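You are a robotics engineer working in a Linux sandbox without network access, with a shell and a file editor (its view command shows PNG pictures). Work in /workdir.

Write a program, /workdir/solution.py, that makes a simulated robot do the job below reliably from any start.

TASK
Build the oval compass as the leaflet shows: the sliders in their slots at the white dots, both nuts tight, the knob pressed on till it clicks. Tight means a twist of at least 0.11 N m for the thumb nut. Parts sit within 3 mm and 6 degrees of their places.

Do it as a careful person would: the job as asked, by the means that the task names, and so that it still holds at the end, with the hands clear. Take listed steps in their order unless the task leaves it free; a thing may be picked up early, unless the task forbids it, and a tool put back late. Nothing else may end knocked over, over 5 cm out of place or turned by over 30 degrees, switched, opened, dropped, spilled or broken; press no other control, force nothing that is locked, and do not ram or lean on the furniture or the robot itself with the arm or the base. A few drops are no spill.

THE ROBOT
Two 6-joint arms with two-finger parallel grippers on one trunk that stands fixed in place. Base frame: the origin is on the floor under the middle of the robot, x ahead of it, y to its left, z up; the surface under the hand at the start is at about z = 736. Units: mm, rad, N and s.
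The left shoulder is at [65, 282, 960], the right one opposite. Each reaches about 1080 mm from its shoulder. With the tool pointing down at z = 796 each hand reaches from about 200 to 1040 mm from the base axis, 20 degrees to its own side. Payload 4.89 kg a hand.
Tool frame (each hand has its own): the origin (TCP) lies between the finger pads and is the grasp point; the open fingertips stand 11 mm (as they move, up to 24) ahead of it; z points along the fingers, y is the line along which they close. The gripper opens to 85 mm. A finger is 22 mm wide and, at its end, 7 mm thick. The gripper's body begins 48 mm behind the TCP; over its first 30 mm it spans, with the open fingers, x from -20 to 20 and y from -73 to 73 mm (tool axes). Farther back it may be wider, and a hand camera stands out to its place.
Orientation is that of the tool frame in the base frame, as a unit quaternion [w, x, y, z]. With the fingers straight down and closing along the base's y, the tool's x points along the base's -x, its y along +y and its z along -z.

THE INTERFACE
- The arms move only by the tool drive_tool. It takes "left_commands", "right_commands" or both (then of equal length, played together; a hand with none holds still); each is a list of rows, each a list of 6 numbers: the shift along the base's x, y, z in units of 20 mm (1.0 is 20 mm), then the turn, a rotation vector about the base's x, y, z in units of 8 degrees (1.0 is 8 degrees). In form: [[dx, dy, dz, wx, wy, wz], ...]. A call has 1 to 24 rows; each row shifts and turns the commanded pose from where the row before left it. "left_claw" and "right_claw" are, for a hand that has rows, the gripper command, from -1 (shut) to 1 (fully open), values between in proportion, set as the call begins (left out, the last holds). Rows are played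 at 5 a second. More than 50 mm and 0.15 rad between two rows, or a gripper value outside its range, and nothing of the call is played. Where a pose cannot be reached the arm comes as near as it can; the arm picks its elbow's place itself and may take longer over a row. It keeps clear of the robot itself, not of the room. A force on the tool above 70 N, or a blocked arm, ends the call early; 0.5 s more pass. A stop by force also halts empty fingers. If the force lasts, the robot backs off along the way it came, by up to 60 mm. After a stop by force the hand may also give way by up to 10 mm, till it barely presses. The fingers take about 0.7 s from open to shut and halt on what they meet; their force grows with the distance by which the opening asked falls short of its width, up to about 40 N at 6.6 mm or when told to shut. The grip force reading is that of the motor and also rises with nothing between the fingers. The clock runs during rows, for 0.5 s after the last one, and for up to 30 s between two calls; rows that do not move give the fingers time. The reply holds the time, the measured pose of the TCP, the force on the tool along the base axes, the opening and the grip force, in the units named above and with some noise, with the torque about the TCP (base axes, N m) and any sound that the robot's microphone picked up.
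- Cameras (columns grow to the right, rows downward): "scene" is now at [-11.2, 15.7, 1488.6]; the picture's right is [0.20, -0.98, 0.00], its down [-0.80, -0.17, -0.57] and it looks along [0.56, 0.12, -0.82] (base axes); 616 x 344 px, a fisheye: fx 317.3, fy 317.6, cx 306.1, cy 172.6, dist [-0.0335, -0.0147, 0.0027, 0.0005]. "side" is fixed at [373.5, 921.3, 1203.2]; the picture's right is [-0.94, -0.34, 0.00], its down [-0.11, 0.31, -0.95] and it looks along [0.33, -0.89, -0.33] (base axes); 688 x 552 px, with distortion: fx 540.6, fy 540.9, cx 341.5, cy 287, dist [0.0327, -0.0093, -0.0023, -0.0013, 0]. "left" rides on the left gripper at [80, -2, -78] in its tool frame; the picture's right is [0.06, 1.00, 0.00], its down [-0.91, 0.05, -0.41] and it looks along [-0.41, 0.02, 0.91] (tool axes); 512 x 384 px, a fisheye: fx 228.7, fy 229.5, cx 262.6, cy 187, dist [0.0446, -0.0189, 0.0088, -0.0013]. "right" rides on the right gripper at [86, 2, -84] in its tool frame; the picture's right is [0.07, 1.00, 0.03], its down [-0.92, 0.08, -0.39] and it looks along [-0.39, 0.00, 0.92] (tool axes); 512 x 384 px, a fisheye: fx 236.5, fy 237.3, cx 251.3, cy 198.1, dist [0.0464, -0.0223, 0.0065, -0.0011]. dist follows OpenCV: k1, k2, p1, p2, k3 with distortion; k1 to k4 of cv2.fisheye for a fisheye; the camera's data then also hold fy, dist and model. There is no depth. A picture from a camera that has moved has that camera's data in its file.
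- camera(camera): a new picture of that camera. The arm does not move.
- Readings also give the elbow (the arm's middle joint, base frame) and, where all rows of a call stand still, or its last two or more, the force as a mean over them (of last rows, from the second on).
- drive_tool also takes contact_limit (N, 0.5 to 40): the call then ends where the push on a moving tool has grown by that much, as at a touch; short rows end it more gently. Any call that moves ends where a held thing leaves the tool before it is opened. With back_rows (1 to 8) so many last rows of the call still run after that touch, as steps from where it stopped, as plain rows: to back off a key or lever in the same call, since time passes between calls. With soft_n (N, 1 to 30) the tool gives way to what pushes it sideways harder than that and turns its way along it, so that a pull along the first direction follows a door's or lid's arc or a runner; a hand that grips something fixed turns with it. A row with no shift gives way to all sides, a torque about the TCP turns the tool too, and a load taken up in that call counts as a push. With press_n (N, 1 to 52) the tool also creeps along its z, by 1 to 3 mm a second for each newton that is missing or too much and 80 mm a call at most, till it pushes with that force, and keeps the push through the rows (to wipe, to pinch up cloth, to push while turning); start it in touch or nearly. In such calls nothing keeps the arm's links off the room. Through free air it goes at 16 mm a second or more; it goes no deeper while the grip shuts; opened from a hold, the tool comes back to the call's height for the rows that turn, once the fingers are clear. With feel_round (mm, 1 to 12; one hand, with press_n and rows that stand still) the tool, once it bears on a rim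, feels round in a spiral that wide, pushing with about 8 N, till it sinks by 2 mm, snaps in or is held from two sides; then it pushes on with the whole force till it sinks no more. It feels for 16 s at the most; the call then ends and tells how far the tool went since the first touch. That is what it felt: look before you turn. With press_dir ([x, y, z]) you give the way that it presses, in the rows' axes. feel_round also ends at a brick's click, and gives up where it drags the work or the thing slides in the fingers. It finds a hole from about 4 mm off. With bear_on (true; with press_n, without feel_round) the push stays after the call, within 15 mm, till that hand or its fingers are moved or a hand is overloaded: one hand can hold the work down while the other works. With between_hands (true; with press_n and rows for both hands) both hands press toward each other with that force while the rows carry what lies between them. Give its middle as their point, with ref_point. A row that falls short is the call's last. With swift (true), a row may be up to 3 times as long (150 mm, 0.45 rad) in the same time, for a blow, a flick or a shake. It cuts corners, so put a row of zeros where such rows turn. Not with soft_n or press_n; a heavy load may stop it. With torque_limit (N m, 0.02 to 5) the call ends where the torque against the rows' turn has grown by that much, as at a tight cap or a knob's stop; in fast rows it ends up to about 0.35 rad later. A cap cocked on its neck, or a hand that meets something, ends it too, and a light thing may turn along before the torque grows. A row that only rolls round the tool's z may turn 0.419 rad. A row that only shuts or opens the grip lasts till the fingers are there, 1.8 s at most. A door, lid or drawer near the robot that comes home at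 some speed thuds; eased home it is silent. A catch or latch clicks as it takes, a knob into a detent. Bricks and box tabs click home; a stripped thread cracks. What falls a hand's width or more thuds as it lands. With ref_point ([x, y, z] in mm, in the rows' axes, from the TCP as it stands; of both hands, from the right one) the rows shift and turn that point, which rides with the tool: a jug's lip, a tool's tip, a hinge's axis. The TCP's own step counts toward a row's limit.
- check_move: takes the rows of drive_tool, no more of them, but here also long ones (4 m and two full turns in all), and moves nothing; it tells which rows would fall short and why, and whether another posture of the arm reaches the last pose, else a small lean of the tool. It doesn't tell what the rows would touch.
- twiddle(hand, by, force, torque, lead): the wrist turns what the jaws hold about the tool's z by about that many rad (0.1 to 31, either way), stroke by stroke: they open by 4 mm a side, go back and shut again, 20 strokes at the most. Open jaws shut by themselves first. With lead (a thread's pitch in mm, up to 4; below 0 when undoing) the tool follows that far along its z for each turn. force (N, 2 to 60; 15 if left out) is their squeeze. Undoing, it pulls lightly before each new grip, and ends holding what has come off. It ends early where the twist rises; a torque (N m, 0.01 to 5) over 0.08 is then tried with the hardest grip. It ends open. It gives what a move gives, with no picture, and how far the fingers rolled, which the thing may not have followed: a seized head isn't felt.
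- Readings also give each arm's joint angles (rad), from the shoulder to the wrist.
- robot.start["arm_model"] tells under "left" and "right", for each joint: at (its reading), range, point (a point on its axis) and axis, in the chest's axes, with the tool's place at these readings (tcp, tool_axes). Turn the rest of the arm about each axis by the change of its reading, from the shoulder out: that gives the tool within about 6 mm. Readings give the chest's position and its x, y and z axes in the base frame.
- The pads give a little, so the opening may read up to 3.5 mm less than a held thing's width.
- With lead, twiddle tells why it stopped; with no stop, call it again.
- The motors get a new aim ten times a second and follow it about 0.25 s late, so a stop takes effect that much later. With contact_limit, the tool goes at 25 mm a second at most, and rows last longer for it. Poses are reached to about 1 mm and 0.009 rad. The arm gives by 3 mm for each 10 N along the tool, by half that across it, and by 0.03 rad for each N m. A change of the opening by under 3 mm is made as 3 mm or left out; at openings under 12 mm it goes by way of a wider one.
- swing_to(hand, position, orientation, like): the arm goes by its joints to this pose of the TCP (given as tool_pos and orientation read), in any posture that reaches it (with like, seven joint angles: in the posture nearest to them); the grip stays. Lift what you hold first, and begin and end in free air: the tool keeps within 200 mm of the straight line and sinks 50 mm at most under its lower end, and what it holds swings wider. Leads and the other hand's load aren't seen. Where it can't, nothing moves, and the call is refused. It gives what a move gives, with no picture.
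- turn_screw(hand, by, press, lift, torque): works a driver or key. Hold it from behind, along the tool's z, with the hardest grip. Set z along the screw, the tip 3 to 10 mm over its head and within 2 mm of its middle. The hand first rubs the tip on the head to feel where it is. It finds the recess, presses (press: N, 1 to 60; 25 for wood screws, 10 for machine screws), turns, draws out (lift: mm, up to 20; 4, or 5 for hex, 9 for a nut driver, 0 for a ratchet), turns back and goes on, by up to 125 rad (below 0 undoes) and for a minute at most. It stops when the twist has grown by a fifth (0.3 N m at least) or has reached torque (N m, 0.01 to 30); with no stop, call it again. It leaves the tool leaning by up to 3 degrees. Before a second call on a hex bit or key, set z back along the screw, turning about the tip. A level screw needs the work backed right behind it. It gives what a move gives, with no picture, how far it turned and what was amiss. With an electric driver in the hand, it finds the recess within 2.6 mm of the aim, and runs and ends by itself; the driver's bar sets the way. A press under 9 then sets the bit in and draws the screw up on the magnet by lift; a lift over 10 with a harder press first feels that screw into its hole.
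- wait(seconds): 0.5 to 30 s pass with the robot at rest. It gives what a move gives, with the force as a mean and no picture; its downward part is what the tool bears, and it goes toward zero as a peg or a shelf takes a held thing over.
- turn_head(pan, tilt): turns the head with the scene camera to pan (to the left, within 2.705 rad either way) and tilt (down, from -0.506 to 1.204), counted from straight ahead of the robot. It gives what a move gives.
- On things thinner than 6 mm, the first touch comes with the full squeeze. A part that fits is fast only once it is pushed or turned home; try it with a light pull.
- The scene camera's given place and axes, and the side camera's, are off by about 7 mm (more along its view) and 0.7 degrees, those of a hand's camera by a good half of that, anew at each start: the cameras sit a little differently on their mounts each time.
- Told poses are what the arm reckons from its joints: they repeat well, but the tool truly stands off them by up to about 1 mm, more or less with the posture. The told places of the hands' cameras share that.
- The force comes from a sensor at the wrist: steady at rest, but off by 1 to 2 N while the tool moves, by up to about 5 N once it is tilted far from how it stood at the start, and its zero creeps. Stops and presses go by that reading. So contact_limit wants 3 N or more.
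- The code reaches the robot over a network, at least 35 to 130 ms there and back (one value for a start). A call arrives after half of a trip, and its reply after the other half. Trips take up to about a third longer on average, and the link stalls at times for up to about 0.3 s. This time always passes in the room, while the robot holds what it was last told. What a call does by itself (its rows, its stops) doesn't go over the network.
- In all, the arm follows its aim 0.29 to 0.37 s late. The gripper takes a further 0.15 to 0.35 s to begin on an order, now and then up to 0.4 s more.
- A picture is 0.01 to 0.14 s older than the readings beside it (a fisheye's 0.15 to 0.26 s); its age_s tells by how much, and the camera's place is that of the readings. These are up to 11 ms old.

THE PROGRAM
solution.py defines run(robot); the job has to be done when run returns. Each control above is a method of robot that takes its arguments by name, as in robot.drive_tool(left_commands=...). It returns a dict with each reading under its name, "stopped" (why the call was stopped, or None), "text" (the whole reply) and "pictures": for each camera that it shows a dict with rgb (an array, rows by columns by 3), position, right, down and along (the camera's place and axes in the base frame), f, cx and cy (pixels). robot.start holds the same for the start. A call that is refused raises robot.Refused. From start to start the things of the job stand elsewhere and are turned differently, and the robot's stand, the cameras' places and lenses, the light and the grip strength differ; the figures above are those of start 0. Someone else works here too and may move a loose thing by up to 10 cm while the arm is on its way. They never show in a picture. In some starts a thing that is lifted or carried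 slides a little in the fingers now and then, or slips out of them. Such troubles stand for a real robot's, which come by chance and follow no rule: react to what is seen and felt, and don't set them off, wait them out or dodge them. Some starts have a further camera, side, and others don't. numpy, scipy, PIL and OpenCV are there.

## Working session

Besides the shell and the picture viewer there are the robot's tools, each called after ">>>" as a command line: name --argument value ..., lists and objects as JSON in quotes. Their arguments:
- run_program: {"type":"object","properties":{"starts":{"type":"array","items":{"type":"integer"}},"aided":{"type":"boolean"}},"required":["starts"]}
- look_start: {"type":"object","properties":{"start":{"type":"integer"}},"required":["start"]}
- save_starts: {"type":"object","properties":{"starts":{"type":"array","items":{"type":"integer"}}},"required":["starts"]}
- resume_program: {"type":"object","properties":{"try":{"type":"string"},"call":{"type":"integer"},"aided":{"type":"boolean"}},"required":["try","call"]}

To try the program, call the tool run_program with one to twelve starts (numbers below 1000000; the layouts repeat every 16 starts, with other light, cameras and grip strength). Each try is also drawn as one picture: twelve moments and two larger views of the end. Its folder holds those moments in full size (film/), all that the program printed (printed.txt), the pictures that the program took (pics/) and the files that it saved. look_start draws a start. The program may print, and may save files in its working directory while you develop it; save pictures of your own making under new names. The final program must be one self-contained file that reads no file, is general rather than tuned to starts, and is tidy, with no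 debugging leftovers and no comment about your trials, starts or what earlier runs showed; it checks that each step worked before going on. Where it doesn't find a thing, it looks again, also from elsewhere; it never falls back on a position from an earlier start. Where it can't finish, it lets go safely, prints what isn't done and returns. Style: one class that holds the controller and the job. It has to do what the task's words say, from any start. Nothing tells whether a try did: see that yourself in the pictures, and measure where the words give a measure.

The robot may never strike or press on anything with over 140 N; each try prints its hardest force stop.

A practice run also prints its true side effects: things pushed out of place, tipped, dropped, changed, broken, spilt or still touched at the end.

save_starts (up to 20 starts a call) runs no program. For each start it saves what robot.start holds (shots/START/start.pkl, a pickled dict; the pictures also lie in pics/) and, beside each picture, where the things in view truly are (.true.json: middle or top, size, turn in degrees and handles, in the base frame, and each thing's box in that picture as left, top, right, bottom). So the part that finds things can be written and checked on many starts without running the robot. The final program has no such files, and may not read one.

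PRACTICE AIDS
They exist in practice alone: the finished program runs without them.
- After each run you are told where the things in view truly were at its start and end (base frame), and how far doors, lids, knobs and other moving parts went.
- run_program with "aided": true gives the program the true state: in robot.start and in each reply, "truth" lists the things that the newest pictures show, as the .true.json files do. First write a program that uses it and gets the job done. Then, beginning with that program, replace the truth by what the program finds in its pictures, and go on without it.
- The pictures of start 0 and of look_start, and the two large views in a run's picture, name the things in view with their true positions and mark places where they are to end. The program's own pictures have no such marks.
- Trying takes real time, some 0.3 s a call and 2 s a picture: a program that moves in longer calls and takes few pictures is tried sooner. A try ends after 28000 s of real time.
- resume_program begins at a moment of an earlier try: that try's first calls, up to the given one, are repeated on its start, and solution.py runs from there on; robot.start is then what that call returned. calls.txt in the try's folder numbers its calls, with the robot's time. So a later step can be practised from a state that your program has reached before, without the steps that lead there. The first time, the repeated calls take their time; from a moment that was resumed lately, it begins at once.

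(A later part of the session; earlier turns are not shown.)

>>> run_program --starts '[200,201,202,203,206,208]' --aided true

```text
start 200: the program ran to its end; ended at 624 s after 284 calls; force stops 0; side effects: none; picture: runs/030_start200/film.png
truly, at the start (base frame, mm): slotted disc middle [846.0, 106.0, 743.0], turned -137.0 degrees; stud slider middle [869.0, -54.0, 750.0], turned 35.0 degrees; stud slider middle [699.0, -215.0, 750.0], turned 33.0 degrees; drawing arm middle [750.0, 104.0, 747.0], turned -77.0 degrees; collared pencil middle [928.0, -158.0, 790.0], turned -78.0 degrees; thumb nut middle [772.0, -56.0, 742.0], turned 144.0 degrees; thumb nut middle [802.0, -183.0, 742.0], turned -51.0 degrees; guide knob middle [588.0, 64.0, 744.0], turned 87.0 degrees; arm rest middle [813.0, 322.0, 743.0], turned -76.0 degrees; set case middle [649.0, -449.0, 740.0], turned -84.0 degrees; stem cap middle [724.0, 450.0, 762.0], turned -131.0 degrees; set case middle [662.0, -549.0, 740.0], turned -95.0 degrees; stem cap middle [691.0, 479.0, 762.0], turned -131.0 degrees; stem cap middle [748.0, 477.0, 762.0], turned -131.0 degrees; stem cap middle [715.0, 506.0, 762.0], turned -131.0 degrees; peg block middle [731.0, 491.0, 747.0], turned -131.0 degrees
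truly, at the end (base frame, mm): slotted disc middle [580.0, -126.0, 743.0], turned -136.0 degrees; stud slider middle [551.0, -96.0, 758.0], turned -49.0 degrees; stud slider middle [643.0, -207.0, 741.0], turned -90.0 degrees; drawing arm middle [583.0, 121.0, 744.0], turned -89.0 degrees; collared pencil middle [928.0, -158.0, 790.0], turned -78.0 degrees; thumb nut middle [772.0, -56.0, 742.0], turned 144.0 degrees; thumb nut middle [802.0, -183.0, 742.0], turned -51.0 degrees; guide knob middle [564.0, 64.0, 744.0], turned -177.0 degrees; set case middle [662.0, -549.0, 740.0], turned -95.0 degrees; set case middle [649.0, -449.0, 740.0], turned -84.0 degrees; peg block middle [731.0, 491.0, 747.0], turned -131.0 degrees
CHAOS arm 44
disc: the arm left the fingers
CHAOS slider 125
first slider: the slider left the fingers
first slider: the jaws did not close on the slider
first slider: the jaws did not close on the slider
second slider: the jaws did not close on the slider
second slider: the jaws did not close on the slider
second slider: the jaws did not close on the slider
second slider: the jaws did not close on the slider
second slider: the jaws did not close on the slider
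second slider: the jaws did not close on the slider
second slider: the fingers met something on their way to the slider
Not done: second slider, arm, first nut, second nut, knob, pencil
views 85 real 361 cpu 34

start 201: the program ran to its end; ended at 1030 s after 472 calls; force stops 0; side effects: none; picture: runs/030_start201/film.png
truly, at the start (base frame, mm): slotted disc middle [499.0, 215.0, 752.0], turned 152.0 degrees; stud slider middle [671.0, 161.0, 758.0], turned -10.0 degrees; stud slider middle [797.0, 106.0, 758.0], turned 165.0 degrees; drawing arm middle [852.0, 235.0, 753.0], turned -70.0 degrees; collared pencil middle [844.0, 54.0, 795.0], turned -71.0 degrees; thumb nut middle [524.0, 69.0, 751.0], turned -105.0 degrees; thumb nut middle [705.0, 3.0, 751.0], turned -104.0 degrees; guide knob middle [640.0, 218.0, 753.0], turned 5.0 degrees; arm rest middle [662.0, 413.0, 753.0], turned -82.0 degrees; stem cap middle [597.0, 577.0, 772.0], turned -88.0 degrees; stem cap middle [553.0, 575.0, 772.0], turned -88.0 degrees; lead tube middle [801.0, 571.0, 784.0], turned -134.0 degrees; lead tube middle [771.0, 600.0, 784.0], turned -134.0 degrees; stem cap middle [596.0, 613.0, 772.0], turned -88.0 degrees; stem cap middle [552.0, 611.0, 772.0], turned -88.0 degrees; lead tube middle [741.0, 630.0, 784.0], turned -134.0 degrees
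truly, at the end (base frame, mm): slotted disc middle [532.0, 177.0, 752.0], turned 156.0 degrees; stud slider middle [547.0, 212.0, 766.0], turned 66.0 degrees; stud slider middle [507.0, 188.0, 766.0], turned 153.0 degrees; drawing arm middle [488.0, 177.0, 768.0], turned -149.0 degrees; collared pencil middle [429.0, 141.0, 781.0], turned -105.0 degrees; thumb nut middle [507.0, 188.0, 773.0], turned -113.0 degrees; thumb nut middle [547.0, 212.0, 773.0], turned 153.0 degrees; guide knob middle [474.0, 168.0, 777.0], turned -107.0 degrees; stem cap middle [553.0, 575.0, 772.0], turned -88.0 degrees; stem cap middle [552.0, 611.0, 772.0], turned -88.0 degrees; stem cap middle [551.0, 647.0, 772.0], turned -88.0 degrees; stem cap middle [597.0, 577.0, 772.0], turned -88.0 degrees; stem cap middle [596.0, 613.0, 772.0], turned -88.0 degrees; peg block middle [574.0, 612.0, 757.0], turned -88.0 degrees; stem cap middle [595.0, 649.0, 772.0], turned -88.0 degrees; arm rest middle [662.0, 413.0, 753.0], turned -82.0 degrees
first slider: the slider left the fingers
CHAOS slider 130
second slider: the slider left the fingers
CHAOS arm 175
arm: the arm left the fingers
CHAOS nut 233
first nut: the nut left the fingers
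CHAOS nut 306
second nut: the nut left the fingers
CHAOS knob 401
knob: the knob left the fingers
The compass is built.
views 91 real 711 cpu 33

start 202: the program ran to its end; ended at 672 s after 303 calls; force stops 0; side effects: none; picture: runs/030_start202/film.png
truly, at the start (base frame, mm): slotted disc middle [820.0, 2.0, 750.0], turned -106.0 degrees; stud slider middle [758.0, -121.0, 756.0], turned -167.0 degrees; stud slider middle [757.0, -229.0, 756.0], turned -90.0 degrees; drawing arm middle [775.0, 212.0, 750.0], turned 152.0 degrees; collared pencil middle [834.0, -122.0, 793.0], turned -103.0 degrees; thumb nut middle [572.0, -34.0, 749.0], turned 83.0 degrees; thumb nut middle [655.0, -34.0, 749.0], turned 163.0 degrees; guide knob middle [636.0, -85.0, 751.0], turned -173.0 degrees; set case middle [640.0, -447.0, 747.0], turned -93.0 degrees; lead tube middle [802.0, 419.0, 780.0], turned -74.0 degrees; arm rest middle [855.0, 332.0, 751.0], turned -69.0 degrees; lead tube middle [842.0, 430.0, 780.0], turned -74.0 degrees; lead tube middle [791.0, 460.0, 780.0], turned -74.0 degrees; stem cap middle [710.0, 477.0, 769.0], turned -92.0 degrees; stem cap middle [666.0, 478.0, 769.0], turned -92.0 degrees; set case middle [591.0, -562.0, 747.0], turned -86.0 degrees
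truly, at the end (base frame, mm): slotted disc middle [704.0, 51.0, 750.0], turned -106.0 degrees; stud slider middle [695.0, 62.0, 761.0], turned 164.0 degrees; stud slider middle [667.0, 62.0, 763.0], turned -17.0 degrees; drawing arm middle [775.0, 212.0, 750.0], turned 152.0 degrees; collared pencil middle [834.0, -122.0, 793.0], turned -103.0 degrees; thumb nut middle [572.0, -34.0, 749.0], turned 83.0 degrees; thumb nut middle [655.0, -34.0, 749.0], turned 163.0 degrees; guide knob middle [636.0, -85.0, 751.0], turned -173.0 degrees; set case middle [591.0, -562.0, 747.0], turned -86.0 degrees; stem cap middle [666.0, 478.0, 769.0], turned -92.0 degrees; set case middle [640.0, -447.0, 747.0], turned -93.0 degrees; peg block middle [689.0, 513.0, 754.0], turned -92.0 degrees; stem cap middle [711.0, 513.0, 769.0], turned -92.0 degrees; stem cap middle [710.0, 477.0, 769.0], turned -92.0 degrees; lead tube middle [791.0, 460.0, 780.0], turned -74.0 degrees; lead tube middle [802.0, 419.0, 780.0], turned -74.0 degrees
CHAOS slider 98
first slider: the slider left the fingers
first slider: the fingers met something on their way to the slider
first slider: the fingers met something on their way to the slider
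first slider: the slider does not go into its place
second slider: the fingers met something on their way to the slider
second slider: the fingers met something on their way to the slider
second slider: the fingers met something on their way to the slider
second slider: the fingers met something on their way to the slider
second slider: the fingers met something on their way to the slider
second slider: the fingers met something on their way to the slider
second slider: the jaws did not close on the slider
Not done: second slider, arm, first nut, second nut, knob, pencil
views 99 real 409 cpu 46

start 203: the program ran to its end; ended at 549 s after 264 calls; force stops 0; side effects: none; picture: runs/030_start203/film.png
truly, at the start (base frame, mm): slotted disc middle [814.0, 137.0, 749.0], turned -135.0 degrees; stud slider middle [774.0, -172.0, 755.0], turned -129.0 degrees; stud slider middle [588.0, -128.0, 755.0], turned 103.0 degrees; drawing arm middle [769.0, -5.0, 754.0], turned -92.0 degrees; collared pencil middle [938.0, -41.0, 796.0], turned -109.0 degrees; thumb nut middle [730.0, -16.0, 748.0], turned -155.0 degrees; thumb nut middle [843.0, -72.0, 748.0], turned -149.0 degrees; guide knob middle [584.0, 19.0, 750.0], turned 52.0 degrees; stem cap middle [627.0, 476.0, 767.0], turned -123.0 degrees; stem cap middle [590.0, 500.0, 767.0], turned -123.0 degrees; arm rest middle [802.0, 364.0, 749.0], turned -93.0 degrees; stem cap middle [647.0, 506.0, 767.0], turned -123.0 degrees; stem cap middle [610.0, 530.0, 767.0], turned -123.0 degrees; peg block middle [628.0, 518.0, 752.0], turned -123.0 degrees; lead tube middle [776.0, 482.0, 778.0], turned -31.0 degrees; stem cap middle [666.0, 536.0, 767.0], turned -123.0 degrees
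truly, at the end (base frame, mm): slotted disc middle [654.0, 125.0, 749.0], turned -136.0 degrees; stud slider middle [624.0, 156.0, 764.0], turned 134.0 degrees; stud slider middle [639.0, 97.0, 762.0], turned 43.0 degrees; drawing arm middle [560.0, 253.0, 749.0], turned 30.0 degrees; collared pencil middle [938.0, -41.0, 796.0], turned -109.0 degrees; thumb nut middle [730.0, -16.0, 748.0], turned -155.0 degrees; thumb nut middle [843.0, -72.0, 748.0], turned -149.0 degrees; guide knob middle [584.0, 19.0, 750.0], turned 52.0 degrees; stem cap middle [590.0, 500.0, 767.0], turned -123.0 degrees; stem cap middle [610.0, 530.0, 767.0], turned -123.0 degrees; stem cap middle [630.0, 560.0, 767.0], turned -123.0 degrees; stem cap middle [627.0, 476.0, 767.0], turned -123.0 degrees; stem cap middle [647.0, 506.0, 767.0], turned -123.0 degrees; peg block middle [628.0, 518.0, 752.0], turned -123.0 degrees; stem cap middle [666.0, 536.0, 767.0], turned -123.0 degrees; lead tube middle [776.0, 482.0, 778.0], turned -31.0 degrees
CHAOS arm 44
disc: the arm left the fingers
first slider: the jaws did not close on the slider
CHAOS slider 148
first slider: the slider left the fingers
CHAOS slider 185
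second slider: the slider left the fingers
second slider: the jaws did not close on the slider
second slider: the fingers met something on their way to the slider
second slider: the fingers met something on their way to the slider
second slider: the fingers met something on their way to the slider
second slider: the fingers met something on their way to the slider
second slider: the fingers met something on their way to the slider
Not done: second slider, arm, first nut, second nut, knob, pencil
views 76 real 329 cpu 32

start 206: the program ran to its end; ended at 525 s after 245 calls; force stops 0; side effects: none; picture: runs/030_start206/film.png
truly, at the start (base frame, mm): slotted disc middle [583.0, 26.0, 754.0], turned -14.0 degrees; stud slider middle [664.0, -72.0, 760.0], turned 120.0 degrees; stud slider middle [718.0, -104.0, 760.0], turned 63.0 degrees; drawing arm middle [877.0, -10.0, 754.0], turned -1.0 degrees; collared pencil middle [915.0, -150.0, 798.0], turned -62.0 degrees; thumb nut middle [789.0, -124.0, 753.0], turned 100.0 degrees; thumb nut middle [633.0, -126.0, 753.0], turned 60.0 degrees; guide knob middle [735.0, 25.0, 758.0], turned -68.0 degrees; set case middle [654.0, -465.0, 751.0], turned -100.0 degrees; set case middle [649.0, -576.0, 751.0], turned -85.0 degrees; case lid middle [870.0, -508.0, 753.0], turned -81.0 degrees; stem cap middle [713.0, 425.0, 773.0], turned -125.0 degrees; stem cap middle [676.0, 450.0, 773.0], turned -125.0 degrees; arm rest middle [803.0, 228.0, 755.0], turned -108.0 degrees; stem cap middle [733.0, 455.0, 773.0], turned -125.0 degrees; stem cap middle [697.0, 480.0, 773.0], turned -125.0 degrees
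truly, at the end (base frame, mm): slotted disc middle [583.0, 26.0, 754.0], turned -14.0 degrees; stud slider middle [573.0, -15.0, 768.0], turned 76.0 degrees; stud slider middle [457.0, 72.0, 751.0], turned 166.0 degrees; drawing arm middle [877.0, -10.0, 754.0], turned -1.0 degrees; collared pencil middle [915.0, -150.0, 798.0], turned -62.0 degrees; thumb nut middle [789.0, -124.0, 753.0], turned 100.0 degrees; thumb nut middle [633.0, -126.0, 753.0], turned 60.0 degrees; guide knob middle [735.0, 25.0, 758.0], turned -68.0 degrees; set case middle [649.0, -576.0, 751.0], turned -85.0 degrees; set case middle [654.0, -465.0, 751.0], turned -100.0 degrees; stem cap middle [676.0, 450.0, 773.0], turned -125.0 degrees; stem cap middle [697.0, 480.0, 773.0], turned -125.0 degrees; stem cap middle [718.0, 509.0, 773.0], turned -125.0 degrees; stem cap middle [713.0, 425.0, 773.0], turned -125.0 degrees; peg block middle [715.0, 467.0, 758.0], turned -125.0 degrees; stem cap middle [733.0, 455.0, 773.0], turned -125.0 degrees
CHAOS slider 87
first slider: the slider left the fingers
first slider: the jaws did not close on the slider
second slider: the fingers met something on their way to the slider
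CHAOS slider 169
second slider: the slider left the fingers
second slider: the jaws did not close on the slider
second slider: the jaws did not close on the slider
second slider: the jaws did not close on the slider
second slider: the jaws did not close on the slider
second slider: the jaws did not close on the slider
Not done: second slider, arm, first nut, second nut, knob, pencil
views 82 real 315 cpu 35

start 208: the program ran to its end; ended at 1032 s after 485 calls; force stops 0; side effects: none; picture: runs/030_start208/film.png
truly, at the start (base frame, mm): slotted disc middle [915.0, 199.0, 744.0], turned -2.0 degrees; stud slider middle [778.0, 159.0, 751.0], turned -134.0 degrees; stud slider middle [506.0, 56.0, 751.0], turned 107.0 degrees; drawing arm middle [604.0, 100.0, 745.0], turned -100.0 degrees; collared pencil middle [904.0, 25.0, 792.0], turned -118.0 degrees; thumb nut middle [817.0, -25.0, 743.0], turned 115.0 degrees; thumb nut middle [631.0, -87.0, 743.0], turned -121.0 degrees; guide knob middle [686.0, 127.0, 745.0], turned -164.0 degrees; stem cap middle [719.0, 476.0, 762.0], turned -87.0 degrees; stem cap middle [717.0, 512.0, 762.0], turned -87.0 degrees; stem cap middle [763.0, 478.0, 762.0], turned -87.0 degrees; stem cap middle [715.0, 548.0, 762.0], turned -87.0 degrees; stem cap middle [761.0, 514.0, 762.0], turned -87.0 degrees; peg block middle [739.0, 513.0, 747.0], turned -87.0 degrees; stem cap middle [759.0, 550.0, 762.0], turned -87.0 degrees; arm rest middle [786.0, 323.0, 744.0], turned -80.0 degrees
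truly, at the end (base frame, mm): slotted disc middle [706.0, 49.0, 744.0], turned 61.0 degrees; stud slider middle [722.0, 78.0, 759.0], turned -121.0 degrees; stud slider middle [743.0, 28.0, 759.0], turned -30.0 degrees; drawing arm middle [711.0, 100.0, 762.0], turned 113.0 degrees; collared pencil middle [680.0, 171.0, 776.0], turned -10.0 degrees; thumb nut middle [743.0, 28.0, 768.0], turned -133.0 degrees; thumb nut middle [722.0, 78.0, 767.0], turned 141.0 degrees; guide knob middle [704.0, 117.0, 772.0], turned -122.0 degrees; stem cap middle [715.0, 548.0, 762.0], turned -87.0 degrees; stem cap middle [717.0, 512.0, 762.0], turned -87.0 degrees; stem cap middle [719.0, 476.0, 762.0], turned -87.0 degrees; set case middle [717.0, -488.0, 740.0], turned -89.0 degrees; peg block middle [739.0, 513.0, 747.0], turned -87.0 degrees; stem cap middle [759.0, 550.0, 762.0], turned -87.0 degrees; stem cap middle [761.0, 514.0, 762.0], turned -87.0 degrees; stem cap middle [763.0, 478.0, 762.0], turned -87.0 degrees
CHAOS slider 56
disc: the slider left the fingers
CHAOS nut 273
second nut: the nut left the fingers
CHAOS pencil 437
pencil: the pencil left the fingers
The compass is built.
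views 84 real 731 cpu 32
```

```bash
cd /workdir && ls && cat mk.sh && cat tmp/lg && ls runs 2>/dev/null | tail -20; wc -l src/*
```

```text
exp_head.py
lib0.py
mk.sh
pics
runs
shots
solution.py
src
start0
tmp
#!/bin/bash
cd /workdir
if [ "$1" = final ]; then cat src/[a-y]_*.py > solution.py; else cat src/[a-z]_*.py > solution.py; fi
python -c "import ast;ast.parse(open('/workdir/solution.py').read())" && python -c "import runpy;runpy.run_path('/workdir/solution.py')" && wc -l solution.py
#!/bin/bash
# lg run from to [exclude-regex] [width]
awk -v a=$2 -v b=$3 '$1+0>=a && $1+0<=b' /workdir/runs/$1/log.txt | grep -Ev "^ *[0-9]+ +[0-9]+ +(${4:-fit |snap|sight_part|align})" | sed -E 's/ +/ /g; s/stopped in row [0-9]+ \([a-z ]+\): //; s/the force on the tool changed by.*/TOUCH/; s/None \{.contact_limit.: 4\}/c4/; s/\[ /[/g; s/ \]/]/g' | cut -c1-${5:-170}
026_start41
026_start42
026_start43
026_start46
026_start47
028_start37
029_start101
029_start107
029_start109
029_start110
029_start112
029_start14
029_start22
029_start25
030_start200
030_start201
030_start202
030_start203
030_start206
030_start208
  313 src/a_geometry.py
  219 src/b_vision.py
  244 src/c_search.py
  927 src/d_job.py
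   75 src/z_debug.py
 1778 total
```

```bash
cd /workdir && cat src/a_geometry.py src/z_debug.py
```

```text
"""Builds the oval compass: disc, two sliders, drawing arm, two nuts, knob and pencil.

Lengths are in mm and poses are 4 x 4 matrices. The parts' shapes are given for a kit of
scale 1; the scale of the kit at hand is measured on the disc's white dots.
"""
import itertools
from operator import itemgetter
from types import SimpleNamespace

import cv2
import numpy as np
from numpy.linalg import inv
from scipy import ndimage
from scipy.optimize import least_squares
from scipy.spatial import cKDTree
from scipy.spatial.transform import Rotation

HANDS = ("left", "right")
SIDE = {"left": 1.0, "right": -1.0}
X, Y, Z = np.eye(3)
DOWN = np.diag([-1.0, 1.0, -1.0, 1.0])
first = itemgetter(0)


# ---------------------------------------------------------------- geometry

def shift(*offset):
    pose = np.eye(4)
    pose[:3, 3] = np.hstack(offset)
    return pose


def spin(rotation_vector):
    pose = np.eye(4)
    pose[:3, :3] = cv2.Rodrigues(np.asarray(rotation_vector, float))[0]
    return pose


def turn(axis, degrees):
    return spin(axis * np.radians(degrees))


def raised(pose, height):
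    return shift(0, 0, height) @ pose


def resized(pose, scale):
    return shift(pose[:3, 3] * (scale - 1)) @ pose


def carry(pose, points):
    return np.asarray(points, float) @ pose[:3, :3].T + pose[:3, 3]


def carry_each(poses, points):
    return np.asarray(points, float) @ poses[:, :3, :3].transpose(0, 2, 1) + poses[:, None, :3, 3]


def length(vectors):
    return np.linalg.norm(vectors, axis=-1)


def unit(vectors):
    return vectors / (length(vectors)[..., None] + 1e-12)


def wrap(degrees, period=360.0):
    return (degrees + period / 2) % period - period / 2


def heading(vector):
    return np.degrees(np.arctan2(vector[1], vector[0]))


def angle_between(u, v):
    return np.degrees(np.arccos(np.clip(np.sum(unit(u) * unit(v), axis=-1), -1, 1)))


def level(pose):
    """The pose with its place and heading kept and its lean taken out."""
    return shift(pose[:3, 3]) @ turn(Z, heading(pose[:3, 0]))


def twists(step):
    return np.array([turn(Z, angle) for angle in range(0, 360, step)])


def passing_distance(points, start, ends):
    """How near, seen from above, each line from the start to one of the ends comes to the points."""
    lines, offsets = (ends - start)[..., None, :2], (points - start[..., None, :])[..., :2]
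    shares = np.clip(np.sum(offsets * lines, -1) / (np.sum(lines ** 2, -1) + 1e-9), 0, 1)
    return length(offsets - shares[..., None] * lines).min(-1)


def circle(radius, z, x=0.0, count=32):
    angles = np.arange(count) * 2 * np.pi / count
    return np.c_[x + radius * np.cos(angles), radius * np.sin(angles), np.full(count, z)]


def turned(*profile, x=0.0):
    """A convex body of revolution, from (radius, height) pairs."""
    return np.vstack([circle(radius, z, x) for radius, z in profile])


def block(quarter, low, high):
    """A convex prism, from the corners of one quarter of its outline."""
    return np.array([(sx * x, sy * y, z) for x, y in quarter
                     for sx in (-1, 1) for sy in (-1, 1) for z in (low, high)], float)


# ---------------------------------------------------------------- the kit

DISC_RADIUS, PLATFORM_RADIUS, SLOT_FLOOR, DISC_TOP, SLOT_ENTRY = 78.0, 55.5, 8.0, 16.0, 71.5
DOTS = np.array([(-14, -40, DISC_TOP), (14, -40, DISC_TOP),
                 (30, -14, DISC_TOP), (30, 14, DISC_TOP)])
NECK_TOP, STUD_TOP, ARM_TOP, PIN_TOP = 8.5, 28.5, 6.0, 17.0
NUT_TOP, KNOB_TOP, COLLAR_FOOT, PENCIL_IN_HOLDER = 14.0, 24.0, 21.0, 14.5
STUD_WIDTH, NUT_WIDTH, KNOB_WIDTH = 6.0, 24.6, 18.0
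STUD_HOLES, PIN, PENCIL_HOLE = (-72.5, -22.5), 17.5, 72.5
THREAD_LENGTH, THREAD_PITCH = 6.0, 1.0

# Places on the disc. A slider's x points out of its slot.
SLIDER_SEATS = (shift(0, -40, SLOT_FLOOR) @ turn(Z, -90), shift(30, 0, SLOT_FLOOR))


def swung(degrees):
    """The arm's pose on the disc when it is swung by this much from where the leaflet has it."""
    bearing = heading((30, 40)) - degrees
    return (shift(0, -50 * np.sin(np.radians(bearing)), SLOT_FLOOR + NECK_TOP) @ turn(Z, bearing)
            @ shift(-STUD_HOLES[0], 0, 0))


ARM_SEAT = swung(0)

# Each part is a union of convex bodies; its origin is the middle of its underside.
BODIES = {
    "disc": [np.vstack([circle(DISC_RADIUS, z, count=96) for z in (2, SLOT_FLOOR)]),
             turned((PLATFORM_RADIUS, SLOT_FLOOR), (PLATFORM_RADIUS, DISC_TOP))],
    "slider": [block([(14, 6), (10, 8)], 0, 4.2), block([(14, 2.6), (10, 4.6)], 4.2, NECK_TOP),
               turned((3, NECK_TOP), (3, 27), (1.9, STUD_TOP))],
    "arm": [block([(84.5, 11)], 0, ARM_TOP), turned((3, ARM_TOP), (3, 15.5), (1.8, PIN_TOP), x=PIN)],
    "nut": [turned((7, 0), (7, 4.5)), turned((12.45, 4.5), (12.45, NUT_TOP))],
    "knob": [turned((9, 0), (9, 21), (5.5, KNOB_TOP))],
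    "pencil": [turned((3.5, 33), (3.5, 76)), turned((7.6, COLLAR_FOOT), (7.6, 33)),
               turned((0.3, 0), (3.5, 12), (3.5, COLLAR_FOOT))],
}
# How many of its bodies make a part's outline, and the least and most area that its colour covers.
OUTLINED = {"disc": 1, "slider": 3, "arm": 2, "nut": 2, "knob": 1, "pencil": 2}
AREA = {"slider": (140, 800), "arm": (1200, 6000), "nut": (170, 900), "knob": (140, 750),
        "pencil": (60, 1100)}
# The kind that a part is most easily taken for, and how much brighter than the table it looks.
RIVAL = {"slider": "nut", "nut": "slider"}
SHINE = {"slider": (0.3, 9), "nut": (-9, 0.1)}
# Rims of the holes that show dark.
HOLES = {
    "arm": [circle(3.4, ARM_TOP, x) for x in STUD_HOLES] + [circle(3.9, ARM_TOP, PENCIL_HOLE)],
    "nut": [circle(3.2, NUT_TOP)],
}
# The ways in which a part can rest, the upright one first.
RESTS = {
    "disc": [np.eye(4)],
    "slider": [np.eye(4), shift(0, 0, 8.7) @ turn(X, 102), shift(0, 0, 14) @ turn(Y, 90)],
    "arm": [np.eye(4)],
    "nut": [np.eye(4), shift(0, 0, 12.4) @ turn(Y, 90), shift(0, 0, NUT_TOP) @ turn(Y, 180)],
    "knob": [np.eye(4), shift(0, 0, 9) @ turn(Y, 90), shift(0, 0, KNOB_TOP) @ turn(Y, 180)],
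    "pencil": [shift(0, 0, PENCIL_IN_HOLDER), shift(0, 0, 10.7) @ turn(Y, 95.5)],
}
# The turn about its own z after which a part counts as the same.
SYMMETRY = {"disc": 360, "slider": 180, "arm": 360, "nut": 15, "knob": 15, "pencil": 15}


def shape(kind, scale):
    """The bodies that make a part's outline."""
    return [body * scale for body in BODIES[kind][:OUTLINED[kind]]]


def coloured(kind, scale):
    """The bodies that have the colour by which a part is told."""
    return [turned((4.2, 33), (4.2, 76)) * scale] if kind == "pencil" else shape(kind, scale)


def middle_of(kind):
    corners = np.vstack(coloured(kind, 1))
    return (corners.min(0) + corners.max(0)) / 2


def hold(point, angles, width, depth, floor=-np.inf, cost=0.0, play=12.0):
    """Ways to hold a part: the jaws open by `play` more than its `width` and close on `point`,
    with their tips up to `depth` beyond it and no lower on the part than `floor`."""
    return [SimpleNamespace(point=np.array(point, float), angle=angle, width=width, depth=depth,
                            floor=floor, cost=cost, play=play) for angle in angles]


HOLDS = {
    "disc": sum((hold(carry(turn(Z, angle), (0, 31.5, DISC_TOP)), (angle, angle + 180), 50.5, 5.5,
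                      floor=9.5, play=5.5) for angle in (0, 90, 180, 270)), []),
    "slider": (hold((0, 0, 19), (0, 180), STUD_WIDTH, 7.5, floor=5.5)
               + hold((0, 0, 19), (90, 270), STUD_WIDTH, 7.5, floor=9, cost=12)),
    "arm": sum((hold((x, 0, ARM_TOP), (0, 180), 22, 5, floor=1, cost=abs(x + 10) / 8)
                for x in range(-70, 71, 15)), []),
    "nut": hold((0, 0, 9), (0, 180), NUT_WIDTH, 4),
    "knob": hold((0, 0, 14), (0, 180), KNOB_WIDTH, 6),
    "pencil": hold((0, 0, 53), (0, 180), 7, 17, floor=35),
}


# ---------------------------------------------------------------- the robot's build

TABLE_GUESS = 738.0
LEFT_SHOULDER = np.array([60.0, 420.0, 960.0 - TABLE_GUESS])
HAND_LENGTH, WRIST_OFFSET, WRIST_LINK, ARM_REACH, ROLL_REACH = 242.0, 134.0, 100.0, 797.0, 2.85
STIFFNESS = 2.8  # N for each mm that the arm gives along the tool


def tip_length(gap):
    """How far the fingertips stand ahead of the TCP at this opening."""
    return float(np.interp(gap, (0, 12, 25, 40, 60, 85), (24.2, 24.5, 24.0, 22.6, 18.9, 11.2)))


def gripper_bodies(gap):
    """Fingers, linkages and palm as convex bodies in the tool frame."""
    inner, tip = gap / 2, tip_length(gap)
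    finger = [(11, inner, tip), (11, inner + 7.5, tip), (11, inner + 14, tip - 8),
              (11, inner, tip - 38), (12, inner + 18, tip - 38)]
    linkage = [(14, inner, tip - 38), (14, inner + 22, tip - 38), (14, inner + 42, tip - 50),
               (20, inner, tip - 50), (20, min(inner + 55, 75), -55), (20, 0, -55)]
    bodies = [np.array([(sx * x, sy * y, z) for x, y, z in body for sx in (-1, 0, 1)], float)
              for body in (finger, linkage) for sy in (-1, 1)]
    return bodies + [np.vstack([block([(20, 45)], -78, -48), block([(30, 60)], -80, -70)])]


def hand_points(gap):
    """Points that span the gripper, its camera and the wrist, in the tool frame."""
    camera = [(x, y, z) for x in (65, 87, 108) for y in (-22, 0, 22) for z in (-68, -108)]
    wrist = [circle(radius, z, count=10) for radius, z in ((42, -85), (45, -150), (60, -242))]
    return np.vstack(gripper_bodies(gap) + wrist + [camera])


def clears_table(poses):
    """Whether at all these tool poses everything behind the fingers stays off the table."""
    points = hand_points(30)
    return carry_each(poses, points[points[:, 2] < 0])[..., 2].min() > 8


def wrist_axes(hand, places, aheads):
    """For tools at these places that point these ways: the tool's x and y at zero roll, the end
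    of the forearm as seen from the shoulder, and the normal of the plane that the arm bends in."""
    wrist = places - HAND_LENGTH * aheads - LEFT_SHOULDER * (1, SIDE[hand], 1)
    offset = np.arcsin(WRIST_OFFSET / np.maximum(length(wrist[..., :2]), WRIST_OFFSET))
    bearing = np.arctan2(wrist[..., 1], wrist[..., 0]) + SIDE[hand] * offset
    normal = np.stack([-np.sin(bearing), np.cos(bearing), 0 * bearing], -1)
    x = unit(np.cross(normal, aheads))
    return x, np.cross(aheads, x), wrist + WRIST_LINK * x + SIDE[hand] * WRIST_OFFSET * normal, normal


def roll_of(hand, poses):
    x, y, _, _ = wrist_axes(hand, poses[..., :3, 3], poses[..., :3, 2])
    return np.arctan2(np.sum(poses[..., :3, 0] * y, -1), np.sum(poses[..., :3, 0] * x, -1))


def in_reach(hand, poses, headroom=40.0):
    """Whether the arm takes these tool poses with ease and with its wrist well over the table."""
    aheads = poses[..., :3, 2]
    _, _, forearm, normal = wrist_axes(hand, poses[..., :3, 3], aheads)
    return ((length(forearm + headroom * Z) < ARM_REACH) & (length(forearm[..., :2]) > 280)
            & (forearm[..., 2] + LEFT_SHOULDER[2] > 140) & (np.abs(roll_of(hand, poses)) < ROLL_REACH)
            & (np.abs(np.sum(aheads * normal, -1)) < 0.8) & (aheads[..., 2] < -0.3))


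def overreach(hand, poses):
    """For each tool pose, the level step by which it lies beyond the arm's length."""
    forearm = wrist_axes(hand, poses[:, :3, 3], poses[:, :3, 2])[2]
    excess = length(forearm[:, :2]) - np.sqrt(ARM_REACH ** 2 - forearm[:, 2] ** 2)
    return unit(forearm * (X + Y)) * np.maximum(excess, 0)[:, None]


def reaches_down(hand, places):
    """Whether the hand can work at these places with its fingers straight down."""
    poses = np.tile(DOWN, np.shape(places)[:-1] + (1, 1))
    poses[..., :3, 3] = places * (X + Y) + 60 * Z
    return in_reach(hand, poses)


def way(hand, start, end, count):
    """Poses on a straight way between two, on which the wrist's roll stays within its range."""
    shares = np.linspace(0, 1, count + 1)[:, None]
    places, aheads = (start[:3, i] + shares * (end[:3, i] - start[:3, i]) for i in (3, 2))
    rolls = roll_of(hand, start) * (1 - shares) + roll_of(hand, end) * shares
    x, y, _, _ = wrist_axes(hand, places, unit(aheads))
    x = x * np.cos(rolls) + y * np.sin(rolls)
    poses = np.tile(np.eye(4), (count + 1, 1, 1))
    poses[:, :3] = np.stack([x, np.cross(unit(aheads), x), unit(aheads), places], -1)
    return poses


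def rows_between(hand, start, end, step):
    """The rows of drive_tool that lead from one pose to another, `step` mm at most in each."""
    count = max(1, int(np.ceil(length(end[:3, 3] - start[:3, 3]) / step)))
    while True:
        poses = way(hand, start, end, count)
        turns = Rotation.from_matrix(poses[1:, :3, :3] @ poses[:-1, :3, :3].transpose(0, 2, 1))
        if turns.magnitude().max() < 0.145:
            shifts = np.diff(poses[:, :3, 3], axis=0)
            return np.c_[shifts / 20, turns.as_rotvec(degrees=True) / 8].tolist()
        count += 1


def rolling(angle):
    """The rows that roll an upright tool about its own z by this angle, in rad."""
    count = max(1, int(np.ceil(abs(angle) / 0.4)))
    return [[0, 0, 0, 0, 0, -np.degrees(angle / count) / 8]] * count




CHAOS=("slider","arm","nut","knob","pencil")
import pickle, time, traceback, gzip
np.set_printoptions(suppress=True)
NAMES={'disc':'slotted disc','slider':'stud slider','arm':'drawing arm','nut':'thumb nut','knob':'guide knob','pencil':'collared pencil'}
def fmt(x):
    if isinstance(x,SimpleNamespace):
        if hasattr(x,'kind'): return x.kind
        if hasattr(x,'stands'): return f"grip(lean {180-angle_between(x.tool[:3,2],Z):.0f} cost {x.cost:.1f} direct {getattr(x,'direct',None)} at {carry(x.tool,24*Z).round(1)})"
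        if hasattr(x,'score'): return f"sight({x.score:.2f} {x.place.round()})"
        if hasattr(x,'rgb'): return f"v{x.n}"
        return 'ns'
    if isinstance(x,np.ndarray):
        if x.shape==(4,4): return f"<{x[:3,3].round(1)} h{heading(x[:3,0]):.1f} t{angle_between(x[:3,2],Z):.1f}>"
        return str(x.round(1)) if x.size<8 else 'arr'
    if isinstance(x,(tuple,list)): return '('+', '.join(map(fmt,x))+')' if len(x)<7 else f'[{len(x)}]'
    if isinstance(x,float): return f'{x:.2f}'
    return 'fn' if callable(x) else str(x)
class Spy:
    def __init__(s,r): s.r=r; s.start=r.start; s.Refused=r.Refused; s.n=0; s.truth=[]
    def __getattr__(s,k):
        def f(**kw):
            out=getattr(s.r,k)(**kw); s.n+=1
            if k=='camera': s.truth=out.get('truth') or []; s.pic=out['pictures'][kw['camera']]
            return out
        return f
class Debug(CompassBuilder):
    depth=0; nv=0; logf=None
    def log(s,*a):
        if Debug.logf is None: Debug.logf=open('log.txt','w')
        print(f"{s.robot.n:3d} {s.state['time']:5.0f}",' '*s.depth,*a,file=Debug.logf,flush=True)
    def versus(s,part):
        if part.pose is None: return f'{part.kind} None'
        c=np.vstack(s.bodies(part.kind)); lo=c.min(0)*(1,1,0); m=carry(part.pose,(lo+c.max(0))/2)+s.table[s.hand]*Z
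        ts=[t for t in s.robot.truth if t['name']==NAMES[part.kind]]
        if not ts: return f'{part.kind} {fmt(part.pose)}'
        t=min(ts,key=lambda t:length(m-t['centre']))
        return f"{part.kind} {fmt(part.pose)} ERR {(m-t['centre']).round(1)} true yaw {t['yaw']} tilt {t['tilt']}"
    def snap(s):
        v=super().snap(); v.n=Debug.nv; Debug.nv+=1
        pic=dict(s.robot.pic); pic['rgb']=cv2.imencode('.png',np.asarray(pic['rgb'],np.uint8))[1]
        pickle.dump(dict(pic=pic,hand=s.hand,state={k:x for k,x in s.state.items() if k!='pictures'},truth=s.robot.truth,call=s.robot.n,
            me={k:(x.astype(np.uint8) if k=='heights' else x) for k,x in vars(s).items() if k not in('robot','state','depth')}),gzip.open(f'v{v.n:03d}.pkl','wb',1))
        s.log(f'snap v{v.n}',s.hand,fmt(s.pose())); return v
    def drive(s,rows,gap=None,**k):
        try:
            if CHAOS and s.held and s.held.kind in CHAOS and not k and len(rows)>9:
                if not hasattr(Debug,'rng'): Debug.rng=np.random.default_rng(int(abs(s.robot.start['pictures']['left']['f'])*1000)); Debug.done=[]
                if not any(p is s.held for p in Debug.done) and Debug.rng.random()<0.6:
                    Debug.done.append(s.held); i=int(Debug.rng.integers(len(rows)//3,len(rows)-3)); print('CHAOS',s.held.kind,s.robot.n)
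                    super().drive(rows[:i]); super().drive(rows[i:i+4],s.reading('finger_gap')+5); super().drive([STILL]*2,0); rows=rows[i+4:]+[STILL]
            return super().drive(rows,gap,**k)
        finally:
            if k or s.state['stopped'] or s.state.get('heard') or gap==0: s.log('drive',len(rows),gap and round(gap,1),k,fmt(s.pose()),'F',s.reading('ft_force'),'M',s.reading('moment')[2],'gap',s.reading('finger_gap'),(s.state['stopped'] or '')[:70],s.state.get('heard') or '')
def spy(name,after=None):
    def f(s,*a,**k):
        s.depth+=1
        try: out=getattr(CompassBuilder,name)(s,*a,**k)
        except RuntimeError as e:
            s.depth-=1; s.log(name,fmt(a),'RAISED',e); raise
        s.depth-=1; s.log(name,fmt(a),'->',fmt(out),after(s,*a) if after else ''); return out
    setattr(Debug,name,f)
for n in 'choose_grip probe insert put_down nudge tighten true_up lay_out_disc fit_slider fit_arm fit_nut fit_knob fit_pencil sight_part recover grasp best_work_place set_aside slide_disc confirm stroke free_spot'.split(): spy(n)
spy('fit'); spy('align',lambda s,p:f'off {s.off_by(p):.2f}')
spy('measure',lambda s,p,*a:s.versus(p)); spy('see_disc',lambda s,v:s.versus(s.disc))
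spy('see_slider',lambda s,v,p,*a:s.versus(p)+fmt(s.slider_errors())); spy('see_arm',lambda s,v:s.versus(s.arm)+fmt(s.slider_errors()))
spy('see_held',lambda s,*v:s.versus(s.held))
spy('calibrate',lambda s,h:f"{s.mount[h][:3,3].round(2)} {(cv2.Rodrigues(s.mount[h][:3,:3])[0].ravel()*100).round(2)} table {s.table[h]:.2f} k {s.scale:.4f} ")
spy('survey',lambda s:'\n      '+'\n      '.join(s.versus(p) for p in s.parts))
def run(robot):
    t=time.time(); b=Debug(Spy(robot))
    try: b.build()
    except Exception: b.log(traceback.format_exc()); print('CRASH',traceback.format_exc()[-300:])
    finally: print('views',Debug.nv,'real',round(time.time()-t),'cpu',round(time.process_time()))
```

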